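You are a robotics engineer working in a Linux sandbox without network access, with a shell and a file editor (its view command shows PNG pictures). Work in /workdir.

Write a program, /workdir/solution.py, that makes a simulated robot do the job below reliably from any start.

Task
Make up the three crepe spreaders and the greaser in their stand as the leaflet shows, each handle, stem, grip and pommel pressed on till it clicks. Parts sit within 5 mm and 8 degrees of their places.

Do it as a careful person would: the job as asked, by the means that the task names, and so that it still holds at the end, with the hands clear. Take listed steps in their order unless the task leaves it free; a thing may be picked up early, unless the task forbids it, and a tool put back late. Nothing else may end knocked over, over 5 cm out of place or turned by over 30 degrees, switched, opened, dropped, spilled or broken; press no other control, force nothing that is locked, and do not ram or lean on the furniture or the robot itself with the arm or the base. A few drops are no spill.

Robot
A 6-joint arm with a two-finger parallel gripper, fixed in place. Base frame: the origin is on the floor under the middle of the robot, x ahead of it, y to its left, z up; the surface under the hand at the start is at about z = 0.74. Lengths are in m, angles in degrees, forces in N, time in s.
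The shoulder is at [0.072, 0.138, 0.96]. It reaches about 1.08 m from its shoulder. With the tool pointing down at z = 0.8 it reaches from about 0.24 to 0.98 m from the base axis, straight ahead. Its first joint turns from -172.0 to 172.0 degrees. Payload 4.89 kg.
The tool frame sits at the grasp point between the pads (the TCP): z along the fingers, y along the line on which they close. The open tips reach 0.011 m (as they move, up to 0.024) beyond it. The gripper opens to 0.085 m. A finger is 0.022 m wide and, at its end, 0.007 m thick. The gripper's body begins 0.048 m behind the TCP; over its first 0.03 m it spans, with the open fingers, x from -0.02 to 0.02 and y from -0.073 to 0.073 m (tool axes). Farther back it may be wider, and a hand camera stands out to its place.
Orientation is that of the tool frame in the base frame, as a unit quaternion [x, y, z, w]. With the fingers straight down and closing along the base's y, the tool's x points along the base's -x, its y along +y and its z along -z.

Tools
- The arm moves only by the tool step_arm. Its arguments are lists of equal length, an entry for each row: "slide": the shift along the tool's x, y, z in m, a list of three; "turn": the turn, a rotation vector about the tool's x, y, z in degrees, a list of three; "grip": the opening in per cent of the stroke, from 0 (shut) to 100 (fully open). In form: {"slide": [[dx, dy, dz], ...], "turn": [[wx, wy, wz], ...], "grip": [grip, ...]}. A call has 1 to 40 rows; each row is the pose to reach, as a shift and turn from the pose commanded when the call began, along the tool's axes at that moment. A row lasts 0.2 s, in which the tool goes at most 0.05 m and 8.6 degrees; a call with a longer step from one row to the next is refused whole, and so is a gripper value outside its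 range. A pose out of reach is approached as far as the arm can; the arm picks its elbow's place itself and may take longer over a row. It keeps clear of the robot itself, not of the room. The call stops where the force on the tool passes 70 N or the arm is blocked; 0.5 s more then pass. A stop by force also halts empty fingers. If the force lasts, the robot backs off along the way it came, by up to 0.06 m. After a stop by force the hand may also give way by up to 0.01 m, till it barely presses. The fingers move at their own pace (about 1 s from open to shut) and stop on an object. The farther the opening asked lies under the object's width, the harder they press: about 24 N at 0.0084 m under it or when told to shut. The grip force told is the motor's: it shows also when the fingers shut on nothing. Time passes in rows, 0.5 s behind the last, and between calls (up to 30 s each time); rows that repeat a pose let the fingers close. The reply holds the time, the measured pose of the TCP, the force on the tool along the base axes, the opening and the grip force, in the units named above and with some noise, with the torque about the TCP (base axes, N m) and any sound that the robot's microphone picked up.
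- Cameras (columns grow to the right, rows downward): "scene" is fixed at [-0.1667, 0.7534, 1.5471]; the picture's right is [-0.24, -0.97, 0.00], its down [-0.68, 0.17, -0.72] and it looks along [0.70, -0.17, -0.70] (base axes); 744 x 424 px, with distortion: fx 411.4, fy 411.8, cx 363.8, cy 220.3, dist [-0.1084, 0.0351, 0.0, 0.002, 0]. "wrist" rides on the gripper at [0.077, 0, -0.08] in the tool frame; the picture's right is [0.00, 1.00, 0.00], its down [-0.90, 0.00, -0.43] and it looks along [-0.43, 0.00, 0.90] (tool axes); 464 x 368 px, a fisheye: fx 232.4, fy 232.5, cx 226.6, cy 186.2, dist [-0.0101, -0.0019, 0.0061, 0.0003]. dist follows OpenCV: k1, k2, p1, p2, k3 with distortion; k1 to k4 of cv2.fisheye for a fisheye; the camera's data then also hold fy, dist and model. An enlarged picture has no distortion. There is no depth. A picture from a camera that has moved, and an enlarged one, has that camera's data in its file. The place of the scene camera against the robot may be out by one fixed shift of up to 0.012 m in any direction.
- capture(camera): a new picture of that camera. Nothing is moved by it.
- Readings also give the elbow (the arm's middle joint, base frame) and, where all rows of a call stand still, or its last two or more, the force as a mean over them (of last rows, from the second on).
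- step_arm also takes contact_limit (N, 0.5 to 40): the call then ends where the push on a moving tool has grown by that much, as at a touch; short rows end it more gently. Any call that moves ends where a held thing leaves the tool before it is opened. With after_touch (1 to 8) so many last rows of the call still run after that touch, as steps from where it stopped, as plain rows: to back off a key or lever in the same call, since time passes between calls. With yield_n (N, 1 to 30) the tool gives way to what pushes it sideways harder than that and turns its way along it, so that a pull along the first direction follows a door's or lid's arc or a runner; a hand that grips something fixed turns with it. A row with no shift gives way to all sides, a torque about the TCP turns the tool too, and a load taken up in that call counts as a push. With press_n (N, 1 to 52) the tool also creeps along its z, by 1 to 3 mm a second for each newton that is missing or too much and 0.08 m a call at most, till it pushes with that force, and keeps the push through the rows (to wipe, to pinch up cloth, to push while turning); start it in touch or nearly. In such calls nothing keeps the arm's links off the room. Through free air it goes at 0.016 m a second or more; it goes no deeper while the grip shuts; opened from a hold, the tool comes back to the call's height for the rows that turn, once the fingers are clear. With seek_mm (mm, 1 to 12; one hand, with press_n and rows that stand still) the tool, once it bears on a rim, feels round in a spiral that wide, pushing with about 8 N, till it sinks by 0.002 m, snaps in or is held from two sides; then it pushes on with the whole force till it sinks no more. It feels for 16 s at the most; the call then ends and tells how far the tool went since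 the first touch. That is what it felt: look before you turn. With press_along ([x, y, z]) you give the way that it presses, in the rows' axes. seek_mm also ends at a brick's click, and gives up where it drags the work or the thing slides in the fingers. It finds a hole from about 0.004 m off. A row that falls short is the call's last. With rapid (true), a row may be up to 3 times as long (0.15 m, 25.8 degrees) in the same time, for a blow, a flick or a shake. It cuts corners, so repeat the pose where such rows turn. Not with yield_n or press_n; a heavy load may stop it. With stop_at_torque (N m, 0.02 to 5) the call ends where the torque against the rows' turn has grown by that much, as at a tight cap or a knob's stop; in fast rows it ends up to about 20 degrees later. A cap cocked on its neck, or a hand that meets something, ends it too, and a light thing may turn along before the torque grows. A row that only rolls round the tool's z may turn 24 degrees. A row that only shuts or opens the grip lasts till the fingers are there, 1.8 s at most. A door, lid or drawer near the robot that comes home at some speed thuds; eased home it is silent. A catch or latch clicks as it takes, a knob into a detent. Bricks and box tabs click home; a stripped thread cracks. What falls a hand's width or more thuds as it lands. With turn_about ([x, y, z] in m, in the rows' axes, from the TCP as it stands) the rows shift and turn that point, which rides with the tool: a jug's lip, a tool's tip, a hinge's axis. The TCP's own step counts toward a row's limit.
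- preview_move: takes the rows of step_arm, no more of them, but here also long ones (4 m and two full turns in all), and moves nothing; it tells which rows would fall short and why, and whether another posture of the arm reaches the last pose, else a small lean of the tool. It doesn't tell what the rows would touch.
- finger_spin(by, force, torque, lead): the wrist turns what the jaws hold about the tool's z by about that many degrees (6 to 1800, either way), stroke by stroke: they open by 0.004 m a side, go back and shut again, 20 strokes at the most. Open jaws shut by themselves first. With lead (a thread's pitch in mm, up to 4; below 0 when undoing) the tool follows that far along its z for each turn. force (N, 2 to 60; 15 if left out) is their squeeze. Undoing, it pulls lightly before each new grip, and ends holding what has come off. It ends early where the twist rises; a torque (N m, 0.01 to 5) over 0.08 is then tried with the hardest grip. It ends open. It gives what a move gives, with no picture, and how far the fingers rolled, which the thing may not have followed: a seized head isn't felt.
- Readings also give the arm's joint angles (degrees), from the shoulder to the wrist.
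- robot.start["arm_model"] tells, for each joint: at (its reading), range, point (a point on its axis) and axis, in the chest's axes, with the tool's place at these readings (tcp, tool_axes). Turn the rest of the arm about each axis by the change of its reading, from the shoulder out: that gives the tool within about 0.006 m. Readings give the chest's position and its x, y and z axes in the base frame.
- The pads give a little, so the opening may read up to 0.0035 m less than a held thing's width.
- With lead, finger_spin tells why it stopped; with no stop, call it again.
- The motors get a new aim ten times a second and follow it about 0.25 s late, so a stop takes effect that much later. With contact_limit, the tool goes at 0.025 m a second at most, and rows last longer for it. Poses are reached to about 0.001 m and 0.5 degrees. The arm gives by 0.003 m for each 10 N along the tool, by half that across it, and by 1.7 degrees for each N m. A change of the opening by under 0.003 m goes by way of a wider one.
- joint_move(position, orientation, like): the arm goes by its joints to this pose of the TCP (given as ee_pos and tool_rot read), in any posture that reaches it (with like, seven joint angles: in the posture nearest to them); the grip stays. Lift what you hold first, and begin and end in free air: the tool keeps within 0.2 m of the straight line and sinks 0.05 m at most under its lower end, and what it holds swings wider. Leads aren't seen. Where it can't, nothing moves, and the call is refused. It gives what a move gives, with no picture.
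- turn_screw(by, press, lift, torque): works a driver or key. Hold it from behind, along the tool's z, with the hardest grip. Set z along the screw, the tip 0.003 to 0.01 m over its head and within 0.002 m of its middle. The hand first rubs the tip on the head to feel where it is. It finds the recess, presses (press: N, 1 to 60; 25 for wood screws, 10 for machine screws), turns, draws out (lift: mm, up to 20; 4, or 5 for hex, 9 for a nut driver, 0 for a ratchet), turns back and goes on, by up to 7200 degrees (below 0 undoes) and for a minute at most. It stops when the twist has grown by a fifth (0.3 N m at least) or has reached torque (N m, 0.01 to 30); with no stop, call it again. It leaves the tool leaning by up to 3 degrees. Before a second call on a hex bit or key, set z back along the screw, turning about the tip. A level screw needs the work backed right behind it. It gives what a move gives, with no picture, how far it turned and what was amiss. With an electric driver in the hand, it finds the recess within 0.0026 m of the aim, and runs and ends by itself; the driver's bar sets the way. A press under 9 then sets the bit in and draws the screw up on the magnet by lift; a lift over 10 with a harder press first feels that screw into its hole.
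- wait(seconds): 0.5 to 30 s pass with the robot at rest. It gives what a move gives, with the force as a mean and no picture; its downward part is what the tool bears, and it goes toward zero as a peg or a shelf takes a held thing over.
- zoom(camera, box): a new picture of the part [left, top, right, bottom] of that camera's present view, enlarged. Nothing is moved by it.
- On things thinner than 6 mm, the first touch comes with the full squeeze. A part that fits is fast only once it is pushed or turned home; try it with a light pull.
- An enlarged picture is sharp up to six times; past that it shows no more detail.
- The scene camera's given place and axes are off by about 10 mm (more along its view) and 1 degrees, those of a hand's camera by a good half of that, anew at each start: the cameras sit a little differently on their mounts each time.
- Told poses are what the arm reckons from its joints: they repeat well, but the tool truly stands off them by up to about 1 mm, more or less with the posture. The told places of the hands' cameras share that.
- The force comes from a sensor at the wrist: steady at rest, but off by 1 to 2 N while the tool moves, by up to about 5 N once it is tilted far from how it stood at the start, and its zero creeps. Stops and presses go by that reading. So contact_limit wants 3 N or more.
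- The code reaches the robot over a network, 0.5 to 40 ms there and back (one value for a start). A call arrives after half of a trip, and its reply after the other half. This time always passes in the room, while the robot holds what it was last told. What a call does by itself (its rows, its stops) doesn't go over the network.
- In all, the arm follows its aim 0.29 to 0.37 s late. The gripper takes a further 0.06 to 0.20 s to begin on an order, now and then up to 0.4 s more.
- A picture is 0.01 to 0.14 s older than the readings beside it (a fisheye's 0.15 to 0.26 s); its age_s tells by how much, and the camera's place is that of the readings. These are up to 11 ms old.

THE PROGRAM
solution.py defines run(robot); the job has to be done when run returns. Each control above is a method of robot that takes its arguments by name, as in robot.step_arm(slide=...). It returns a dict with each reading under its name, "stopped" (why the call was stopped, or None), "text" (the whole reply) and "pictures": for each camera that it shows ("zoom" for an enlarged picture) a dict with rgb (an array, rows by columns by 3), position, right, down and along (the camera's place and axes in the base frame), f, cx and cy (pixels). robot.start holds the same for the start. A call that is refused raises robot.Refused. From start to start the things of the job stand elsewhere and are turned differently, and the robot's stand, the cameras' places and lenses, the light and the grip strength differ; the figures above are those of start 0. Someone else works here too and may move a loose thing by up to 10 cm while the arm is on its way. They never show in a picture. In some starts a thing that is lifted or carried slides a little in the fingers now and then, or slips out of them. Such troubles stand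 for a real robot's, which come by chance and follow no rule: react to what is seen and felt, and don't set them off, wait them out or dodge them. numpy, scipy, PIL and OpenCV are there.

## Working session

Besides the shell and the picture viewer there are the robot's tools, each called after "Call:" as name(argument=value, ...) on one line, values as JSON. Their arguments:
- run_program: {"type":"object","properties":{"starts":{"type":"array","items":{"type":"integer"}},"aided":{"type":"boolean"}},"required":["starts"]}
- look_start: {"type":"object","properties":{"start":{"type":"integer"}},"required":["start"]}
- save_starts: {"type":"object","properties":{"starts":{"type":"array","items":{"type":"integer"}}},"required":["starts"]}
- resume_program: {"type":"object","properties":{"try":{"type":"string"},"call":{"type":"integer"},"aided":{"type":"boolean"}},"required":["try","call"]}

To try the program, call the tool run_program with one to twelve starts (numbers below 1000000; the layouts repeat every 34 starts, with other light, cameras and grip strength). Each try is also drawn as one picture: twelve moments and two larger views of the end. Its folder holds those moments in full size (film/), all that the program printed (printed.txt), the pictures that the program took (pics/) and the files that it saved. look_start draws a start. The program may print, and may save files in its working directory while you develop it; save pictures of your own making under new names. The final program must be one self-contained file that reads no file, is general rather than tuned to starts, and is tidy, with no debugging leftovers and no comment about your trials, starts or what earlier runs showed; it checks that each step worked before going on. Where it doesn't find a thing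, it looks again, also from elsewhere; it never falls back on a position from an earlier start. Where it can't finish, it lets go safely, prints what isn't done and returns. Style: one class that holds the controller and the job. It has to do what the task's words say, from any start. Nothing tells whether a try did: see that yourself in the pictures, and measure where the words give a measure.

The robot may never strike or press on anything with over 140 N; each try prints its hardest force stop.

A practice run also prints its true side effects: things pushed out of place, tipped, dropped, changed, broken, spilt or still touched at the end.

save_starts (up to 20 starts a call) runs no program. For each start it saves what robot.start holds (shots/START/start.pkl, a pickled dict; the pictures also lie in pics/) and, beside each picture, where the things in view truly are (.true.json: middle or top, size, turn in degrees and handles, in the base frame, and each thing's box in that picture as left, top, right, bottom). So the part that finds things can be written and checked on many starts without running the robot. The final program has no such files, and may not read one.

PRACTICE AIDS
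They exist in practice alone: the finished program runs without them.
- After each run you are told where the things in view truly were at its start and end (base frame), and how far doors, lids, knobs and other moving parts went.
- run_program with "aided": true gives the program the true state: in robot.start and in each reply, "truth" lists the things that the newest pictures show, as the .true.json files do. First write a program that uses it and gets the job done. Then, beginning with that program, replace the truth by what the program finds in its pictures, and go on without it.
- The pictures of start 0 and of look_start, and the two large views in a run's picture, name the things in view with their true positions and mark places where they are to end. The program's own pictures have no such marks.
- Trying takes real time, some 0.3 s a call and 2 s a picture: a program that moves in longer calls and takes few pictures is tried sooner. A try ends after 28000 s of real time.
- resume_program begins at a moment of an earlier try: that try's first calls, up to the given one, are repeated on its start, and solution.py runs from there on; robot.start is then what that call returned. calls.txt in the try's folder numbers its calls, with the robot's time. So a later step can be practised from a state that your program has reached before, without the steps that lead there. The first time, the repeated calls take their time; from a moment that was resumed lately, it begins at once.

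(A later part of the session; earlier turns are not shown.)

```bash
cd /workdir; cat base.py; cat tmp/t_scene.py; cat tmp/ba1.py; cat tmp/feas.py; cat solution.py | head -150
```

```text
import numpy as np, time, pickle
from scipy.spatial.transform import Rotation as Rot
def tool_R(yaw,tilt=0.0):
    """yaw: heading (deg) of -x of the tool (the way the camera looks); tilt: fingers lean toward the heading"""
    return (Rot.from_euler('z',yaw,degrees=True)*Rot.from_euler('y',180-tilt,degrees=True)).as_matrix()
class B:
    def __init__(s,robot):
        s.r=robot; s.last=robot.start; s.grip=100; s.truth={}
        s.note(robot.start)
    def note(s,r):
        if 'ee_pos' in r:
            s.last=r; s.p=np.array(r['ee_pos']); s.R=Rot.from_quat(r['tool_rot']).as_matrix()
        for t in r.get('truth',[]) or []: s.truth[t['name']]=t
        return r
    def move(s,p,R=None,step=0.045,grip=None,hold=0,**kw):
        R=s.R if R is None else R
        if grip is not None: s.grip=grip
        d=s.R.T@(np.array(p)-s.p); w=Rot.from_matrix(s.R.T@R).as_rotvec(degrees=True)
        n=int(max(1,np.ceil(np.linalg.norm(d)/step),np.ceil(np.linalg.norm(w)/8)))
        k=list(np.arange(1,n+1)/n)+[1]*hold
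        return s.note(s.r.step_arm(slide=[list(d*a) for a in k],turn=[list(w*a) for a in k],grip=[s.grip]*len(k),**kw))
    def fingers(s,g,n=1):
        s.grip=g
        return s.note(s.r.step_arm(slide=[[0,0,0]]*n,turn=[[0,0,0]]*n,grip=[g]*n))
    def cam(s):
        C=np.array([[0,1,0],[-0.9023,0,-0.4309],[-0.4309,0,0.9023]]).T
        return s.p+s.R@np.array([0.077,0,-0.08]), s.R@C
    def zoom_at(s,P,radius):
        c,C=s.cam(); v=C.T@(np.array(P)-c); d=np.linalg.norm(v)
        th=np.arccos(v[2]/d); u=v[:2]/max(1e-9,np.linalg.norm(v[:2]))*th*232.4+[226.6,186.2]
        h=max(20,radius/d*232.4)
        box=[int(max(0,u[0]-h)),int(max(0,u[1]-h)),int(min(464,u[0]+h)),int(min(368,u[1]+h))]
        r=s.note(s.r.zoom(camera='wrist',box=box)); p=r['pictures']['zoom']; p['tcp']=s.p.copy(); p['R']=s.R.copy(); p['q']=s.last['joint angles']
        return p
    def view(s,P,yaw,dist,tilt=0,off=0):
        """put the camera so that P is dist away, on a ray off degrees above the optical axis"""
        R=tool_R(yaw,tilt); a=np.radians(25.5-off)
        ray=R@np.array([-np.sin(a),0,np.cos(a)])
        return s.move(np.array(P)-ray*dist-R@np.array([0.077,0,-0.08]),R,hold=1)
import pickle,json,time
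exec(''.join(open(f'src/{n}.py').read() for n in('head','vision','things','detect')))
np.set_printoptions(precision=3,suppress=True,linewidth=160)
ims=[]
for s in range(20):
    d=pickle.load(open(f'shots/{s}/start.pkl','rb')); p=d['pictures']['scene']; T={t['name']:t for t in json.load(open(f'shots/{s}/pics/000_scene.true.json'))['things']}
    rgb=p['rgb'].astype(np.float32)
    v=NS(T=frame(p['position'],np.array([p['right'],p['down'],p['along']]).T),f=p['f'],centre=np.array([p['cx'],p['cy']]),dist=p['dist'],rgb=rgb,table=table_tint(rgb),hand=np.zeros(rgb.shape[:2],np.uint8),tint=None)
    t0=time.time()
    stand,rack,leaf=new_fixtures()
    S=spot_stand(v,np.array([0.06,0]),1.1,0.74)
    S2=match_stand(v,S[:3,3],0.04,0.74,np.r_[yaw_of(S)+np.arange(-12,13,3),yaw_of(S)+180+np.arange(-12,13,3)])
    L=match_leaflet(v,S[:3,3],0.65,0.74,np.degrees(np.arctan2(S[1,3],S[0,3]-0.06)))
    r=fit([v],leaf,L,[0.02,0.02,0.005,0.5,0.5,5],0.02) if L is not None else None
    print(s,S[:2,3]-T['spreader stand']['centre'][:2],S2 is not None and (S2[:2,3]-T['spreader stand']['centre'][:2],round(wrap(yaw_of(S2)-T['spreader stand']['yaw']))),r and (r.T[:3,3],round(yaw_of(r.T)),round(r.share,2),agreement(v,leaf,r.T)),round(time.time()-t0,1))
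    im=p['rgb'][...,::-1].copy()
    if r: cv2.polylines(im,[cv2.convexHull(project(v,clouds_of(leaf,r.T)[0]).astype(np.int32))],True,(255,0,0),2)
    ims.append(cv2.resize(im,None,fx=0.4,fy=0.4,interpolation=cv2.INTER_AREA))
cv2.imwrite('tmp/a.png',np.vstack([np.hstack(ims[i:i+5]) for i in range(0,20,5)]))
import sys; sys.path.insert(0,'tmp')
from ba0 import *
np.set_printoptions(precision=3,suppress=True,linewidth=160)
def model(g):
    P=[];N=[];K=[]
    def rectangle(cx,cy,w,l,kind):
        for s in(-1,1):
            for t in np.arange(-l/2+0.004,l/2-0.003,0.004) if False else np.linspace(-l/2+0.003,l/2-0.003,30): P.append([cx+s*w/2,cy+t]);N.append([s,0]);K.append(kind)
            for t in np.linspace(-w/2+0.003,w/2-0.003,30 if kind else 8): P.append([cx+t,cy+s*l/2]);N.append([0,s]);K.append(kind)
    for i,L in enumerate((0.12,0.15,0.18)): rectangle(g[i],g[4],0.018+g[5],L+g[6],0)
    rectangle(0,0,0.3,0.22,1)
    for a in np.linspace(0,2*np.pi,40,endpoint=False):
        P.append([g[3]+g[7]*np.cos(a),g[8]+g[7]*np.sin(a)]);N.append([np.cos(a),np.sin(a)]);K.append(2)
    return np.array(P),np.array(N,float),np.array(K)
def world(P,pose):
    a=pose[2];return np.c_[pose[0]+P[:,0]*np.cos(a)-P[:,1]*np.sin(a),pose[1]+P[:,0]*np.sin(a)+P[:,1]*np.cos(a),np.full(len(P),pose[3])]
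def measure(v,g,pose,cal,rng):
    P,N,K=model(g); T=np.c_[-N[:,1],N[:,0]]
    u=proj(v,world(P,pose),cal); t=proj(v,world(P+T*1e-4,pose),cal)-u; t/=np.linalg.norm(t,axis=1)[:,None]
    n=np.c_[t[:,1],-t[:,0]]; o=proj(v,world(P+N*1e-4,pose),cal)-u; n*=np.sign((n*o).sum(1))[:,None]
    im=np.log(v['rgb'].astype(float)+8); s=np.arange(-rng-2,rng+2.01,0.25)
    prof=0
    for k in(-2,-1,0,1,2):
        q=u[:,None]+n[:,None]*s[None,:,None]+t[:,None]*k
        prof=prof+np.stack([map_coordinates(im[...,c],[q[...,1],q[...,0]],order=1,mode='nearest') for c in range(3)],-1)/5
    d=gaussian_filter1d(prof,3,axis=1,order=1)*4
    sc=np.where((K==1)[:,None],(d[...,0]+d[...,2]-2*d[...,1]),d.mean(-1))
    sc[:,:8]=0;sc[:,-8:]=0
    i=sc.argmax(1); r=np.arange(len(i)); i=np.clip(i,1,len(s)-2)
    a,b,c=sc[r,i-1],sc[r,i],sc[r,i+1]; off=s[i]+0.25*0.5*(a-c)/(a-2*b+c-1e-12)
    ok=(b>0.03)&(u>6).all(1)&(u<457).all(1)&(abs(off)<rng-0.3)
    cam=v['position']; W=world(P,pose); Nw=world(N,[0,0,pose[2],0]); facing=((cam-W)*Nw).sum(1)
    ok&=~((K==1)&(facing>-0.005))
    return u+n*off[:,None],n,ok,facing
g=np.array([-0.112,-0.045,0.022,0.098,0.006,0.002,0.002,0.0285,0.006]); pose=np.array([0.544,0.544,np.radians(69.4),0.772]); cal=np.zeros(7)
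def run(g,pose,cal,rng,freeg,freez,freef):
    M=[measure(v,g,pose,cal,rng) for v in views]
    def res(x,split=False):
        gg=g+x[:9]*freeg; pp=pose+x[9:13]*[1,1,1,freez]; cc=cal+x[13:]*[1,1,1,1,1,1,freef]
        W=world(model(gg)[0],pp)
        out=[(((proj(v,W,cc)-m[0])*m[1]).sum(1))[m[2]] for v,m in zip(views,M)]
        return out if split else np.r_[np.concatenate(out),x*1e-2]
    r=least_squares(res,np.zeros(20),loss='soft_l1',f_scale=0.5,x_scale=1e-3); x=r.x
    print(rng,[round(float(np.median(abs(o))),2) for o in res(x,True)])
    return g+x[:9]*freeg,pose+x[9:13]*[1,1,1,freez],cal+x[13:]*[1,1,1,1,1,1,freef],M
for rng in(14,10,6,3): g,pose,cal,M=run(g,pose,cal,rng,0,0,0)
for rng in(3,3): g,pose,cal,M=run(g,pose,cal,rng,1,0,0)
print(g*1e3,pose*[1e3,1e3,57.3,1e3],cal*[1e3,1e3,1e3,57.3,57.3,57.3,100])
for rng in(3,): g2,pose2,cal2,M=run(g,pose,cal,rng,1,1,0)
print(g2*1e3,pose2*[1e3,1e3,57.3,1e3],cal2*[1e3,1e3,1e3,57.3,57.3,57.3,100])
for rng in(3,): g2,pose2,cal2,M=run(g,pose,cal,rng,1,1,1)
print(g2*1e3,pose2*[1e3,1e3,57.3,1e3],cal2*[1e3,1e3,1e3,57.3,57.3,57.3,100])
for v,m in zip(views,M):
    f=lambda x:(((proj(v,world(model(g)[0],pose+x),cal)-m[0])*m[1]).sum(1))[m[2]]
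    r=least_squares(f,np.zeros(4),loss='soft_l1',f_scale=0.5,x_scale=1e-3); print(r.x*[1e3,1e3,57.3,1e3],np.median(abs(f(r.x))))
pickle.dump(cal,open('tmp/cal0.pkl','wb'))
import pickle,json,time,sys
exec(open('src/head.py').read()+open('src/vision.py').read()+open('src/things.py').read()+'class J:\n'+open('src/plan.py').read())
def world(s):
    d=pickle.load(open(f'shots/{s}/start.pkl','rb')); T={t['name'].replace('spreader ',''):t for t in json.load(open(f'shots/{s}/pics/000_scene.true.json'))['things']}
    j=J(); j.robot=NS(start=d); j.arm=j.measure_arm(); j.table_z=0.74; j.walls=[]; j.held=None; j.daring=0
    j.stand,j.rack,j.leaflet=new_fixtures(); j.steps=new_steps(j.stand); j.parts=sum(j.steps,[]); j.things=[j.stand,j.rack,j.leaflet]+j.parts
    for th in j.things:
        if th.name in T:
            t=T[th.name]; th.T=frame([*t['centre'][:2],t['foot_top_z'][0]],turn(UP,t['yaw']+90*(th.kind=='bar')))
    h=j.steps[1][0].T; j.rack.T=h@frame([0.027,0,-0.008])
    return j
def desc(j,P):
    z=P[:3,2]; jj=j.posture(P[None,:3,3],P[None,:3,2]); return f"r{j.roll_of(P[None],jj)[0]:.0f}"
if __name__=='__main__':
  for s in range(20):
    j=world(s); t0=time.time(); out=[]; early={}
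    for k,step in enumerate(j.steps):
        for p in step:
            if k==1:
                for q in j.parts[6:]:
                    if np.hypot(*(q.T[:2,3]-[0.06,0]))>0.93: m=j.plan_move(q,None); early.setdefault(q.name,[]).append('-' if not m else f"{np.degrees(np.arcsin(m.G[0,2])):.0f}/{m.cost:.1f}")
            m=j.plan_move(p,j.seat_of(p))
            if not m:
                m2=j.plan_move(p,None); out.append(f'{p.name}: NONE (pick {m2 and round(m2.cost,1)})')
            elif m.cost>1.5: out.append(f"{p.name}: t{np.degrees(np.arcsin(m.G[0,2])):.0f} c{m.cost:.1f} {desc(j,m.pick)} {desc(j,m.put)}")
            p.T=j.seat_of(p); p.home=True
    print(s,f'{time.time()-t0:.1f}s',' | '.join(out),early)
import numpy as np, time, pickle
from scipy.spatial.transform import Rotation as Rot
def tool_R(yaw,tilt=0.0):
    """yaw: heading (deg) of -x of the tool (the way the camera looks); tilt: fingers lean toward the heading"""
    return (Rot.from_euler('z',yaw,degrees=True)*Rot.from_euler('y',180-tilt,degrees=True)).as_matrix()
class B:
    def __init__(s,robot):
        s.r=robot; s.last=robot.start; s.grip=100; s.truth={}
        s.note(robot.start)
    def note(s,r):
        if 'ee_pos' in r:
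            s.last=r; s.p=np.array(r['ee_pos']); s.R=Rot.from_quat(r['tool_rot']).as_matrix()
        for t in r.get('truth',[]) or []: s.truth[t['name']]=t
        return r
    def move(s,p,R=None,step=0.045,grip=None,hold=0,**kw):
        R=s.R if R is None else R
        if grip is not None: s.grip=grip
        d=s.R.T@(np.array(p)-s.p); w=Rot.from_matrix(s.R.T@R).as_rotvec(degrees=True)
        n=int(max(1,np.ceil(np.linalg.norm(d)/step),np.ceil(np.linalg.norm(w)/8)))
        k=list(np.arange(1,n+1)/n)+[1]*hold
        return s.note(s.r.step_arm(slide=[list(d*a) for a in k],turn=[list(w*a) for a in k],grip=[s.grip]*len(k),**kw))
    def fingers(s,g,n=1):
        s.grip=g
        return s.note(s.r.step_arm(slide=[[0,0,0]]*n,turn=[[0,0,0]]*n,grip=[g]*n))
    def cam(s):
        C=np.array([[0,1,0],[-0.9023,0,-0.4309],[-0.4309,0,0.9023]]).T
        return s.p+s.R@np.array([0.077,0,-0.08]), s.R@C
    def zoom_at(s,P,radius):
        c,C=s.cam(); v=C.T@(np.array(P)-c); d=np.linalg.norm(v)
        th=np.arccos(v[2]/d); u=v[:2]/max(1e-9,np.linalg.norm(v[:2]))*th*232.4+[226.6,186.2]
        h=max(20,radius/d*232.4)
        box=[int(max(0,u[0]-h)),int(max(0,u[1]-h)),int(min(464,u[0]+h)),int(min(368,u[1]+h))]
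        r=s.note(s.r.zoom(camera='wrist',box=box)); p=r['pictures']['zoom']; p['tcp']=s.p.copy(); p['R']=s.R.copy(); p['q']=s.last['joint angles']
        return p
    def view(s,P,yaw,dist,tilt=0,off=0):
        """put the camera so that P is dist away, on a ray off degrees above the optical axis"""
        R=tool_R(yaw,tilt); a=np.radians(25.5-off)
        ray=R@np.array([-np.sin(a),0,np.cos(a)])
        return s.move(np.array(P)-ray*dist-R@np.array([0.077,0,-0.08]),R,hold=1)
np.set_printoptions(precision=2,suppress=True,linewidth=160)
def scene_zoom(robot,P,h=60):
    c=robot.start['pictures']['scene']; v=np.array([c['right'],c['down'],c['along']])@(np.array(P)-c['position']); x=v[:2]/v[2]; r2=x@x
    u=x*(1+c['dist'][0]*r2+c['dist'][1]*r2*r2)*c['f']+[c['cx'],c['cy']]
    return robot.zoom(camera='scene',box=[int(u[0]-h*1.75),int(u[1]-h),int(u[0]+h*1.75),int(u[1]+h)])
def run(robot):
    b=B(robot); T=b.truth; out={}
    def say(r,tag=''):
        print(tag,b.p*1e3,'F',r['wrist_force'],'T',r['wrist_torque'],'w',r['grip_width'],r['grasp_force'],r['stopped'],{k:v for k,v in r.items() if k not in robot.start and 'joints allow' not in k})
    def exact(p,R):
        b.move(p,R); b.move(p,R)
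    st=T['spreader stand']; a=np.radians(st['yaw']); S=np.array(st['centre'][:2]); ex=np.array([np.cos(a),np.sin(a)]); ey=np.array([-ex[1],ex[0]])
    b.move([*S,1.05],tool_R(45)); 
    k=0
    for yaw,d,tilt,off in [(45,0.33,0,15),(135,0.33,0,15),(200,0.33,0,20),(45,0.27,20,15),(-45,0.33,0,15),(-100,0.33,0,20)]:
        r=b.view([*S,0.772],yaw,d,tilt,off)
        out[f'stand{k}']=b.zoom_at([*S,0.772],0.15); k+=1
    def job(name,zg,yaw,opening,target,yaw2,ztouch,press,up=1.0,rad=0.04,look=0):
        P=np.array(T[name]['centre']); R=tool_R(yaw); R2=tool_R(yaw2)
        b.move([*b.p[:2],max(up,b.p[2])]); b.move([*P[:2],up],R,grip=opening)
        exact([*P[:2],zg+0.03],R); exact([*P[:2],zg],R); say(b.fingers(0),name+' shut')
        b.move([*P[:2],up]); b.move([*target,up],R2); exact([*target,ztouch+0.03],R2)
        out[name+' held']=b.zoom_at(b.p+[0,0,P[2]-zg+look],rad); out[name+' wide']=b.zoom_at(b.p+[0,0,-0.03],0.1); scene_zoom(robot,b.p+[0,0,P[2]-zg],40)
        exact([*target,ztouch+0.004],R2)
        r=b.move([*target,ztouch-0.035],R2,step=0.002,contact_limit=4); say(r,'touch')
        if press:
            for i in range(14):
                r=b.note(robot.step_arm(slide=[[0,0,0.001]]*3,turn=[[0,0,0]]*3,grip=[0]*3)); say(r,' push')
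                if abs(r['wrist_force'][2])>35: break
            b.note(robot.step_arm(slide=[[0,0,-0.008]]*3,turn=[[0,0,0]]*3,grip=[0]*3)); say(b.last,'back')
        b.fingers(opening); b.move([*b.p[:2],b.p[2]+0.06]); out[name+' after']=b.zoom_at(b.p+[0,0,-0.07],0.06); print(T[name])
    def near(y): return (y-45+90)%180-90+45
    for nm,x in(('long',0.022),('medium',-0.045),('short',-0.112)):
        n=nm+' spreader bar'
        job(n,0.788,near(T[n]['yaw']+90),50,S+ex*x+ey*0.006,near(st['yaw']+90),0.820,False,0.92,0.09)
    n='long spreader handle'
    job(n,0.918,45,45,np.array(T['long spreader bar']['centre'][:2]),45,T['long spreader bar']['foot_top_z'][1]+0.17,True,1.03,0.025,-0.07)
    job('blue grip',0.77,45,55,np.array(T[n]['centre'][:2]),45,T[n]['foot_top_z'][1]+0.03,True,1.03,0.03)
    job('felt puck',0.772,45,90,S+ex*0.098+ey*0.006,135,0.804,False,1.03,0.04)
    job('greaser stem',0.835,30,45,np.array(T['felt puck']['centre'][:2]),135,T['felt puck']['foot_top_z'][1]+0.075,True,1.03,0.045)
    job('black pommel',0.77,20,70,np.array(T['greaser stem']['centre'][:2]),135,T['greaser stem']['foot_top_z'][1]+0.03,True,1.03,0.03)
    b.move([*b.p[:2],1.05]); b.zoom_at([0.6,0.9,0.8],0.3); print(T)
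    pickle.dump(out,open('views.pkl','wb'))
```

View /workdir/start0/pics/000_scene.png

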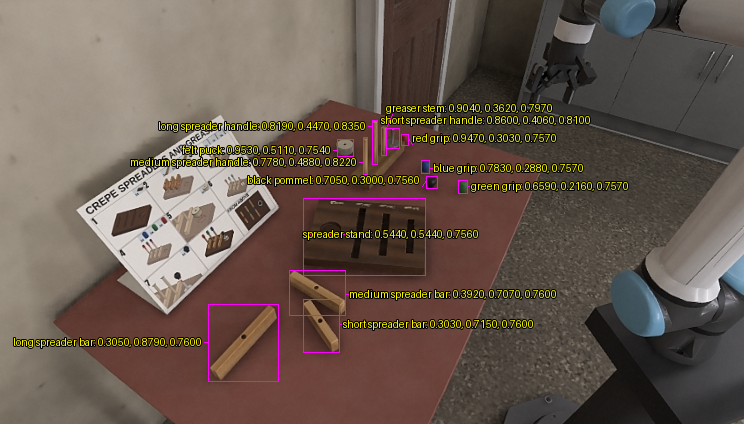

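View /workdir/start0/pics/000_wrist.png

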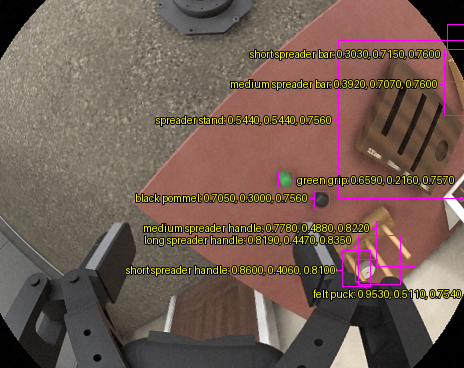

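```bash
cd /workdir; python tmp/t_scene.py; cat shots/5/pics/000_scene.true.json | python -c "
import json,sys
d=json.load(sys.stdin)
print(d.keys())
for t in d['things']: print(t)"; cat runs/006_start14/printed.txt | cut -c1-260 | head -120
```

```text
0 [0.028 0.015] (array([0.02, 0.02]), 1) (array([0.659, 1.003, 0.741]), -44, 0.92, (0.4000662565231323, 1.0)) 0.3
1 [ 0.038 -0.   ] (array([0.015, 0.001]), 0) (array([0.599, 0.919, 0.754]), -55, 0.92, (0.5024029612541199, 1.0)) 0.3
2 [0.013 0.034] (array([0.009, 0.021]), 1) (array([0.473, 0.976, 0.746]), -47, 0.97, (0.2887724041938782, 1.0)) 0.3
3 [ 0.007 -0.01 ] (array([ 0.007, -0.001]), 1) (array([0.693, 0.925, 0.742]), -42, 0.91, (0.42781397700309753, 1.0)) 0.3
4 [-0.021  0.009] (array([-0.021,  0.005]), 0) (array([0.624, 0.952, 0.749]), -50, 0.79, (0.34356439113616943, 1.0)) 0.3
5 [ 0.02  -0.019] (array([ 0.013, -0.009]), 0) (array([0.58 , 0.886, 0.747]), -49, 0.48, (0.25075167417526245, 1.0)) 0.3
6 [-0.003 -0.049] (array([-0.015, -0.04 ]), 0) (array([0.58 , 0.833, 0.744]), -47, 0.88, (0.42058295011520386, 1.0)) 0.3
7 [ 0.018 -0.022] (array([ 0.017, -0.007]), 0) (array([0.593, 0.834, 0.752]), -50, 0.91, (0.4698425829410553, 1.0)) 0.3
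8 [ 0.015 -0.006] (array([ 0.004, -0.   ]), 1) (array([0.536, 0.852, 0.743]), -40, 0.95, (0.41076767444610596, 1.0)) 0.3
9 [-0.03   0.027] (array([-0.022,  0.042]), 0) (array([0.456, 0.938, 0.739]), -44, 0.66, (0.40071237087249756, 1.0)) 0.3
10 [0.056 0.011] (array([0.05 , 0.017]), 0) (array([0.678, 0.8  , 0.741]), 5, 0.29, (0.29601526260375977, 1.0)) 0.3
11 [0.017 0.009] (array([0.014, 0.022]), 0) (array([0.611, 0.861, 0.742]), -45, 0.95, (0.3846081495285034, 1.0)) 0.3
12 [ 0.022 -0.02 ] (array([ 0.013, -0.008]), 1) (array([0.569, 0.902, 0.74 ]), -48, 0.74, (0.4456123113632202, 1.0)) 0.3
13 [-0.002 -0.008] (array([-0.01 , -0.002]), 2) (array([0.591, 0.875, 0.744]), -43, 0.89, (0.4127562642097473, 1.0)) 0.3
14 [-0.005  0.023] (array([-0.001,  0.028]), 2) (array([0.583, 0.857, 0.745]), -52, 0.8, (0.3383963704109192, 1.0)) 0.2
15 [ 0.007 -0.008] (array([ 0.001, -0.009]), -1) (array([0.635, 0.89 , 0.749]), -50, 0.87, (0.36441880464553833, 1.0)) 0.2
16 [-0.051  0.056] (array([-0.061,  0.041]), 2) (array([0.587, 0.864, 0.743]), -40, 0.53, (0.2222842574119568, 1.0)) 0.2
17 [-0.029 -0.061] (array([-0.025, -0.036]), -1) (array([ 1.185, -0.299,  0.754]), -138, 0.96, (0.42465537786483765, 1.0)) 0.2
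18 [0.009 0.018] (array([0.013, 0.018]), 4) (array([0.623, 0.849, 0.742]), -46, 0.96, (0.2959226369857788, 1.0)) 0.2
19 [0.014 0.   ] (array([-0.003,  0.001]), 1) (array([0.552, 0.973, 0.738]), -43, 0.51, (0.24890387058258057, 1.0)) 0.2
dict_keys(['time_s', 'things'])
{'name': 'spreader stand', 'centre': [0.405, 0.392, 0.756], 'size': [0.3, 0.22, 0.032], 'yaw': 50.0, 'tilt': 0, 'foot_top_z': [0.74, 0.772], 'box': [368, 194, 503, 296]}
{'name': 'short spreader bar', 'centre': [0.382, 0.784, 0.76], 'size': [0.018, 0.12, 0.04], 'yaw': 133.0, 'tilt': 0, 'foot_top_z': [0.74, 0.78], 'box': [269, 254, 311, 289]}
{'name': 'medium spreader bar', 'centre': [0.574, 0.652, 0.76], 'size': [0.018, 0.15, 0.04], 'yaw': 69.0, 'tilt': 0, 'foot_top_z': [0.74, 0.78], 'box': [321, 188, 338, 235]}
{'name': 'long spreader bar', 'centre': [0.154, 0.613, 0.76], 'size': [0.018, 0.18, 0.04], 'yaw': -91.0, 'tilt': 0, 'foot_top_z': [0.74, 0.78], 'box': [366, 300, 393, 383]}
{'name': 'felt puck', 'centre': [0.501, 0.174, 0.754], 'size': [0.055, 0.055, 0.028], 'yaw': 155.0, 'tilt': 0, 'foot_top_z': [0.74, 0.768], 'box': [486, 195, 507, 214]}
{'name': 'short spreader handle', 'centre': [0.821, 0.477, 0.81], 'size': [0.013, 0.013, 0.124], 'yaw': -34.0, 'tilt': 0, 'foot_top_z': [0.748, 0.872], 'box': [368, 122, 373, 149]}
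{'name': 'red grip', 'centre': [0.545, 0.57, 0.757], 'size': [0.023, 0.023, 0.034], 'yaw': -178.0, 'tilt': 0, 'foot_top_z': [0.74, 0.774], 'box': [356, 208, 365, 221]}
{'name': 'medium spreader handle', 'centre': [0.725, 0.542, 0.822], 'size': [0.013, 0.013, 0.149], 'yaw': -34.0, 'tilt': 0, 'foot_top_z': [0.748, 0.897], 'box': [354, 135, 359, 170]}
{'name': 'green grip', 'centre': [0.784, 0.348, 0.757], 'size': [0.023, 0.023, 0.034], 'yaw': -48.0, 'tilt': 0, 'foot_top_z': [0.74, 0.774], 'box': [408, 148, 415, 160]}
{'name': 'long spreader handle', 'centre': [0.773, 0.51, 0.835], 'size': [0.013, 0.013, 0.174], 'yaw': -34.0, 'tilt': 0, 'foot_top_z': [0.748, 0.922], 'box': [362, 118, 366, 159]}
{'name': 'blue grip', 'centre': [0.643, 0.201, 0.757], 'size': [0.023, 0.023, 0.034], 'yaw': 73.0, 'tilt': 0, 'foot_top_z': [0.74, 0.774], 'box': [465, 169, 474, 181]}
{'name': 'greaser stem', 'centre': [0.873, 0.443, 0.797], 'size': [0.052, 0.052, 0.074], 'yaw': -34.0, 'tilt': 0, 'foot_top_z': [0.76, 0.834], 'box': [373, 122, 385, 142]}
{'name': 'black pommel', 'centre': [0.847, 0.27, 0.756], 'size': [0.034, 0.034, 0.033], 'yaw': -111.0, 'tilt': 0, 'foot_top_z': [0.74, 0.773], 'box': [424, 135, 433, 147]}
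long spreader bar shut [462.  532.7 989.8] F [0.6, -1.2, 0.9] T [0.14, 0.05, -0.02] w 0.0 19.0 None {'mean force': [0.55, -1.17, 1.02]}
touch [572.5 484.1 789.4] F [0.4, -0.4, 1.4] T [0.05, 0.03, 0.01] w 0.0 19.1 stopped in row 20: the force on the tool changed by as much as was asked; the commanded pose now lies on the row's line, as far along as the tool got {'stopped in row 20': "the force 
{'name': 'long spreader bar', 'centre': [0.227, 0.769, 0.76], 'size': [0.018, 0.18, 0.04], 'yaw': -145.0, 'tilt': 0, 'foot_top_z': [0.74, 0.78]}
medium spreader bar shut [404.4 670.7 787.8] F [1.0, 0.1, 0.4] T [0.01, 0.14, 0.0] w 0.018 24.3 None {'mean force': [0.97, -0.09, 0.79]}
touch [524.  531.  802.4] F [0.5, 0.1, 0.9] T [-0.05, 0.07, 0.0] w 0.018 24.5 stopped in row 13: the force on the tool changed by as much as was asked; the commanded pose now lies on the row's line, as far along as the tool got {'stopped in row 13': "the force
{'name': 'medium spreader bar', 'centre': [0.524, 0.531, 0.774], 'size': [0.018, 0.15, 0.04], 'yaw': -45.0, 'tilt': 0, 'foot_top_z': [0.754, 0.794]}
short spreader bar shut [380.4 755.5 788. ] F [0.2, -0.9, 0.5] T [0.13, 0.0, -0.04] w 0.018 24.5 None {'mean force': [0.01, -0.79, 0.55]}
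touch [476.5 578.7 818.4] F [0.9, -1.5, 1.4] T [0.19, 0.14, -0.01] w 0.018 25.2 stopped in row 5: the force on the tool changed by as much as was asked; the commanded pose now lies on the row's line, as far along as the tool got {'stopped in row 5': "the force
{'name': 'short spreader bar', 'centre': [0.476, 0.578, 0.782], 'size': [0.018, 0.12, 0.04], 'yaw': -45.0, 'tilt': 8, 'foot_top_z': [0.754, 0.81]}
long spreader handle shut [780.4 320.6 917.8] F [0.4, -1.2, 0.3] T [0.16, 0.02, 0.01] w 0.0129 25.1 None {'mean force': [0.45, -0.99, 0.44]}
touch [226.8 768.7 945.2] F [0.3, -0.4, -0.5] T [0.04, 0.03, 0.0] w 0.0129 25.4 stopped in row 7: the force on the tool changed by as much as was asked; the commanded pose now lies on the row's line, as far along as the tool got {'stopped in row 7': "the force
 push [226.8 768.8 945.2] F [0.5, -0.7, 0.5] T [0.06, 0.06, -0.01] w 0.0129 25.1 None {'mean force': [0.42, -0.75, 0.17]}
 push [226.8 769.1 945.2] F [0.5, -0.9, 3.3] T [0.0, 0.07, -0.01] w 0.0129 24.6 None {'mean force': [0.16, -1.11, 2.89]}
 push [226.8 769.  945.1] F [0.3, -0.5, 4.8] T [-0.08, 0.03, -0.01] w 0.0129 25.2 None {'mean force': [0.47, -0.75, 4.79]}
 push [226.8 768.6 943.3] F [0.3, -0.3, 3.7] T [-0.06, -0.01, -0.02] w 0.0129 24.8 None {'mean force': [0.22, -0.29, 3.81]}
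 push [226.7 768.5 942.3] F [0.4, -0.3, 3.9] T [-0.02, 0.01, -0.03] w 0.0129 24.7 None {'mean force': [0.28, -0.32, 3.83]}
 push [226.8 768.5 942. ] F [0.0, 0.0, 4.3] T [-0.08, -0.04, -0.03] w 0.0129 24.5 None {'mean force': [0.25, -0.18, 4.34]}
 push [226.9 768.5 941.8] F [0.2, -0.5, 5.7] T [-0.06, 0.01, -0.02] w 0.0129 25.0 None {'mean force': [0.11, -0.35, 5.85]}
 push [226.9 768.5 941.3] F [0.2, -1.0, 7.4] T [-0.03, 0.03, -0.01] w 0.0129 24.7 None {'mean force': [0.18, -0.94, 7.44]}
 push [226.9 768.5 941. ] F [0.2, -1.0, 8.3] T [-0.05, 0.05, -0.01] w 0.0129 25.2 None {'mean force': [0.11, -0.91, 8.14]}
 push [226.9 768.6 940.6] F [0.0, -1.1, 9.7] T [-0.04, 0.04, -0.02] w 0.0129 24.5 None {'mean force': [-0.18, -1.17, 9.62]}
 push [227.2 768.8 940.5] F [0.4, -1.5, 11.4] T [-0.03, 0.09, -0.02] w 0.0129 24.6 None {'mean force': [-0.03, -1.06, 11.12]}
 push [227.4 769.  940.3] F [0.0, -0.8, 12.0] T [-0.13, 0.04, -0.02] w 0.0129 24.6 None {'mean force': [0.13, -0.95, 11.75]}
 push [227.5 769.4 939.5] F [0.0, -1.5, 13.3] T [-0.04, 0.03, -0.02] w 0.0129 25.0 None {'mean force': [0.19, -1.29, 13.23]}
 push [227.7 769.8 937. ] F [0.1, -1.7, 10.5] T [0.02, 0.02, -0.02] w 0.0129 25.1 None {'mean force': [0.11, -1.51, 11.96]}
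back [227.2 768.7 939.6] F [-0.3, -1.2, -0.1] T [0.16, -0.05, -0.03] w 0.0129 25.0 None {'mean force': [0.3, -0.89, -0.13]}
{'name': 'long spreader handle', 'centre': [0.226, 0.768, 0.855], 'size': [0.013, 0.013, 0.174], 'yaw': -33.0, 'tilt': 0, 'foot_top_z': [0.767, 0.942]}
blue grip shut [740.3 544.1 769.8] F [0.2, -0.6, 1.3] T [0.06, 0.0, -0.02] w 0.0224 24.8 None {'mean force': [0.34, -0.73, 1.02]}
touch [226.1 768.1 945.3] F [0.6, -0.8, 1.4] T [0.13, -0.02, -0.01] w 0.0224 25.1 stopped in row 19: the force on the tool changed by as much as was asked; the commanded pose now lies on the row's line, as far along as the tool got {'heard': 'snap', 'stopped i
 push [226.2 768.1 945.3] F [0.6, -0.9, 3.0] T [0.12, 0.03, -0.01] w 0.0224 24.9 None {'mean force': [0.55, -0.69, 2.96]}
 push [226.3 768.1 945.3] F [0.8, -0.7, 5.1] T [0.05, 0.07, -0.01] w 0.0224 24.4 None {'mean force': [0.66, -0.57, 4.79]}
 push [226.  768.2 945.3] F [0.5, -1.0, 7.0] T [0.06, 0.0, 0.0] w 0.0224 24.8 None {'mean force': [0.84, -0.7, 6.62]}
 push [226.2 768.3 945.3] F [0.2, -0.7, 8.8] T [-0.01, -0.02, -0.02] w 0.0224 25.3 None {'mean force': [0.38, -0.66, 8.64]}
 push [226.3 768.4 945.2] F [0.2, -0.8, 10.6] T [-0.04, 0.01, -0.03] w 0.0224 25.1 None {'mean force': [0.32, -0.88, 10.4]}
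 push [225.9 767.7 944. ] F [0.4, -0.9, 9.6] T [0.09, 0.03, -0.01] w 0.0224 24.9 None {'mean force': [0.4, -0.78, 10.02], 'heard': 'snap'}
 push [226.1 768.1 943.7] F [0.3, -1.0, 11.1] T [0.02, 0.05, -0.01] w 0.0224 24.7 None {'mean force': [0.1, -1.07, 10.97]}
 push [226.1 768.1 943.7] F [0.1, -0.9, 11.1] T [0.01, 0.02, -0.01] w 0.0224 24.5 None {'mean force': [0.09, -1.12, 11.06]}
 push [226.1 768.5 943.6] F [-0.3, -2.1, 13.7] T [0.08, 0.01, -0.01] w 0.0224 24.4 None {'mean force': [-0.23, -1.78, 13.53]}
 push [225.6 768.2 943.6] F [0.3, -1.3, 14.8] T [0.04, 0.02, 0.0] w 0.0224 24.7 None {'mean force': [0.56, -1.14, 15.02]}
 push [225.9 768.7 943.6] F [0.3, -1.9, 17.1] T [0.06, 0.09, 0.01] w 0.0224 24.9 None {'mean force': [0.21, -1.87, 16.75]}
 push [226.2 768.2 943.4] F [-0.4, -1.3, 18.3] T [0.04, 0.04, 0.01] w 0.0224 24.4 None {'mean force': [-0.07, -1.3, 18.22]}
 push [225.7 768.1 943.4] F [0.3, -1.6, 20.2] T [0.07, 0.04, 0.01] w 0.0224 25.0 None {'mean force': [0.14, -1.63, 20.21]}
 push [226.3 768.3 943.3] F [-0.2, -1.0, 21.4] T [0.03, 0.03, 0.02] w 0.0224 24.6 None {'mean force': [-0.22, -0.93, 21.51]}
back [225.8 768.1 943.4] F [0.5, 0.1, 7.2] T [0.17, -0.07, -0.02] w 0.0224 24.6 None {'mean force': [0.31, -0.03, 8.05]}
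{'name': 'blue grip', 'centre': [0.226, 0.769, 0.931], 'size': [0.023, 0.023, 0.034], 'yaw': 69.0, 'tilt': 0, 'foot_top_z': [0.914, 0.948]}
felt puck shut [378.6 383.5 773.7] F [-2.1, -1.6, 7.6] T [0.07, 0.3, 0.02] w 0.0428 21.6 None {'mean force': [-0.72, -1.38, 4.91]}
touch [624.8 430.5 794.8] F [0.8, -0.8, 0.5] T [0.09, 0.1, -0.01] w 0.0428 20.8 stopped in row 10: the force on the tool changed by as much as was asked; the commanded pose now lies on the row's line, as far along as the tool got {'stopped in row 10': "the for
{'name': 'felt puck', 'centre': [0.626, 0.43, 0.775], 'size': [0.055, 0.055, 0.028], 'yaw': -98.0, 'tilt': 0, 'foot_top_z': [0.761, 0.789]}
greaser stem shut [875.  256.9 834.8] F [0.5, -1.6, 0.8] T [0.17, 0.06, 0.01] w 0.0119 25.2 None {'mean force': [0.39, -1.66, 0.67]}
touch [625.4 429.6 862.1] F [0.5, -0.7, 0.7] T [0.13, 0.09, -0.01] w 0.0119 24.2 stopped in row 6: the force on the tool changed by as much as was asked; the commanded pose now lies on the row's line, as far along as the tool got {'stopped in row 6': "the forc
 push [625.3 429.7 861.6] F [-0.1, 0.0, 2.6] T [0.1, 0.1, 0.0] w 0.0119 24.8 None {'mean force': [0.14, -0.46, 2.3]}
 push [625.1 430.  861.4] F [0.2, 0.0, 3.4] T [0.09, 0.14, -0.01] w 0.0119 24.5 None {'mean force': [0.18, -0.13, 3.09]}
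 push [625.7 429.9 858.8] F [-0.2, -0.6, -0.8] T [0.11, 0.13, -0.02] w 0.0119 24.8 None {'mean force': [-0.6, -0.37, 2.47]}
 push [625.6 429.8 858.3] F [-0.1, -0.7, -0.1] T [0.12, 0.17, -0.03] w 0.0119 25.1 None {'mean force': [-0.2, -0.72, -0.08]}
 push [625.6 429.8 858.3] F [-0.3, -0.7, -0.3] T [0.1, 0.13, -0.03] w 0.0119 25.0 None {'mean force': [-0.5, -0.59, -0.14]}
 push [625.2 429.7 856.3] F [-0.4, 0.3, -0.2] T [-0.04, 0.08, 0.01] w 0.0119 25.1 None {'mean force': [-0.33, 0.09, 0.11]}
 push [625.1 429.8 855.1] F [0.4, -0.2, 0.3] T [0.04, 0.11, 0.0] w 0.0119 24.4 None {'mean force': [0.23, -0.18, 0.33]}
 push [625.3 430.  854. ] F [1.0, -0.7, 0.4] T [0.13, 0.25, -0.01] w 0.0119 24.8 None {'mean force': [0.08, -0.49, 0.64]}
 push [625.2 429.9 852.9] F [0.7, -0.2, 0.3] T [0.04, 0.16, -0.01] w 0.0119 25.4 None {'mean force': [0.7, -0.32, 0.47]}
 push [625.2 429.9 852.9] F [0.5, -0.5, 0.2] T [0.07, 0.1, 0.0] w 0.0119 25.1 None {'mean force': [0.63, -0.36, 0.24]}
 push [625.3 430.1 851.6] F [1.1, -0.3, 0.5] T [0.03, 0.19, 0.01] w 0.0119 24.9 None {'mean force': [0.67, -0.24, 0.55]}
 push [625.3 430.  850.4] F [0.5, -0.4, 0.8] T [0.04, 0.08, -0.01] w 0.0119 24.6 None {'mean force': [0.48, -0.31, 0.56]}
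 push [625.  430.  849.3] F [0.8, -0.7, 0.2] T [0.07, 0.13, -0.03] w 0.0119 24.8 None {'mean force': [0.7, -0.45, 0.52]}
 push [625. 430. 849.] F [0.7, -0.8, 2.7] T [0.09, 0.13, -0.01] w 0.0119 24.8 None {'mean force': [0.54, -1.01, 2.56]}
back [625.7 429.9 856.4] F [0.0, -0.2, -0.4] T [0.02, 0.09, 0.0] w 0.0119 25.2 None {'mean force': [0.01, -0.53, -0.43]}
{'name': 'greaser stem', 'centre': [0.626, 0.43, 0.811], 'size': [0.052, 0.052, 0.074], 'yaw': 69.0, 'tilt': 0, 'foot_top_z': [0.774, 0.848]}
black pommel shut [701.4 158.3 769.9] F [0.7, -0.8, 0.4] T [0.12, 0.07, 0.0] w 0.0326 24.9 None {'mean force': [0.62, -0.96, 0.58]}
touch [625.3 429.9 861.5] F [-0.9, -1.4, -0.3] T [0.11, 0.22, -0.03] w 0.0326 25.2 stopped in row 13: the force on the tool changed by as much as was asked; the commanded pose now lies on the row's line, as far along as the tool got {'heard': 'snap, snap', 'st
 push [625.8 429.7 861.6] F [-2.0, -1.3, 1.4] T [-0.01, 0.26, -0.02] w 0.0326 24.8 None {'mean force': [-2.06, -1.4, 1.13]}
 push [625.5 429.6 861.4] F [-1.0, -1.1, 3.6] T [0.04, 0.19, -0.03] w 0.0326 25.1 None {'mean force': [-1.32, -0.91, 3.18]}
 push [625.8 429.8 861.4] F [-2.4, -0.9, 6.4] T [-0.13, 0.24, -0.01] w 0.0326 24.3 None {'mean force': [-2.47, -1.13, 6.19]}
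 push [625.4 429.9 861.3] F [-2.0, -0.6, 7.2] T [-0.1, 0.16, -0.03] w 0.0326 25.4 None {'mean force': [-1.88, -0.64, 7.24]}
 push [625.6 430.  861.3] F [-4.2, -0.9, 10.1] T [-0.12, 0.12, -0.03] w 0.0326 24.4 None {'mean force': [-3.9, -0.93, 10.01]}
 push [625.8 430.2 861.2] F [-4.3, -1.1, 11.7] T [-0.14, 0.21, -0.02] w 0.0326 24.8 None {'mean force': [-4.39, -1.27, 11.82]}
 push [625.4 430.2 861.1] F [-3.4, -1.7, 13.4] T [-0.05, 0.16, -0.02] w 0.0326 25.0 None {'mean force': [-3.42, -1.71, 13.42]}
 push [625.8 430.4 861.1] F [-4.6, -2.0, 15.9] T [-0.06, 0.19, -0.01] w 0.0326 25.0 None {'mean force': [-4.72, -2.11, 15.51]}
 push [625.6 430.4 861. ] F [-4.3, -2.5, 16.9] T [-0.05, 0.09, -0.02] w 0.0326 24.8 None {'mean force': [-4.4, -2.48, 16.91]}
 push [625.6 430.4 861. ] F [-4.0, -2.7, 16.7] T [-0.01, 0.14, -0.02] w 0.0326 25.1 None {'mean force': [-4.15, -2.62, 16.86]}
 push [625.5 430.4 861. ] F [-4.0, -3.0, 18.9] T [0.03, 0.12, -0.02] w 0.0326 25.3 None {'mean force': [-3.89, -3.04, 18.83]}
 push [626.  430.7 860.9] F [-5.3, -3.7, 22.5] T [0.05, 0.1, -0.01] w 0.0326 24.9 None {'mean force': [-5.27, -3.69, 22.13]}
 push [626.  430.7 860.9] F [-5.1, -3.6, 22.3] T [0.04, 0.14, -0.01] w 0.0326 24.9 None {'mean force': [-5.14, -3.69, 22.33]}
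 push [625.9 430.7 860.5] F [-5.0, -3.7, 23.5] T [0.05, 0.16, 0.04] w 0.0326 24.7 None {'mean force': [-5.15, -3.77, 23.59]}
back [626.  430.6 860.5] F [-1.1, -2.0, 8.5] T [0.09, 0.11, 0.02] w 0.0326 24.5 None {'mean force': [-1.37, -1.96, 9.37]}
{'name': 'black pommel', 'centre': [0.626, 0.43, 0.848], 'size': [0.034, 0.034, 0.033], 'yaw': -57.0, 'tilt': 0, 'foot_top_z': [0.831, 0.864]}
{'spreader stand': {'name': 'spreader stand', 'centre': [0.551, 0.494, 0.756], 'size': [0.3, 0.22, 0.032], 'yaw': -45.0, 'tilt': 0, 'foot_top_z': [0.74, 0.772]}, 'short spreader bar': {'name': 'short spreader bar', 'centre': [0.477, 0.579, 0.774], 'size': [0.0
```

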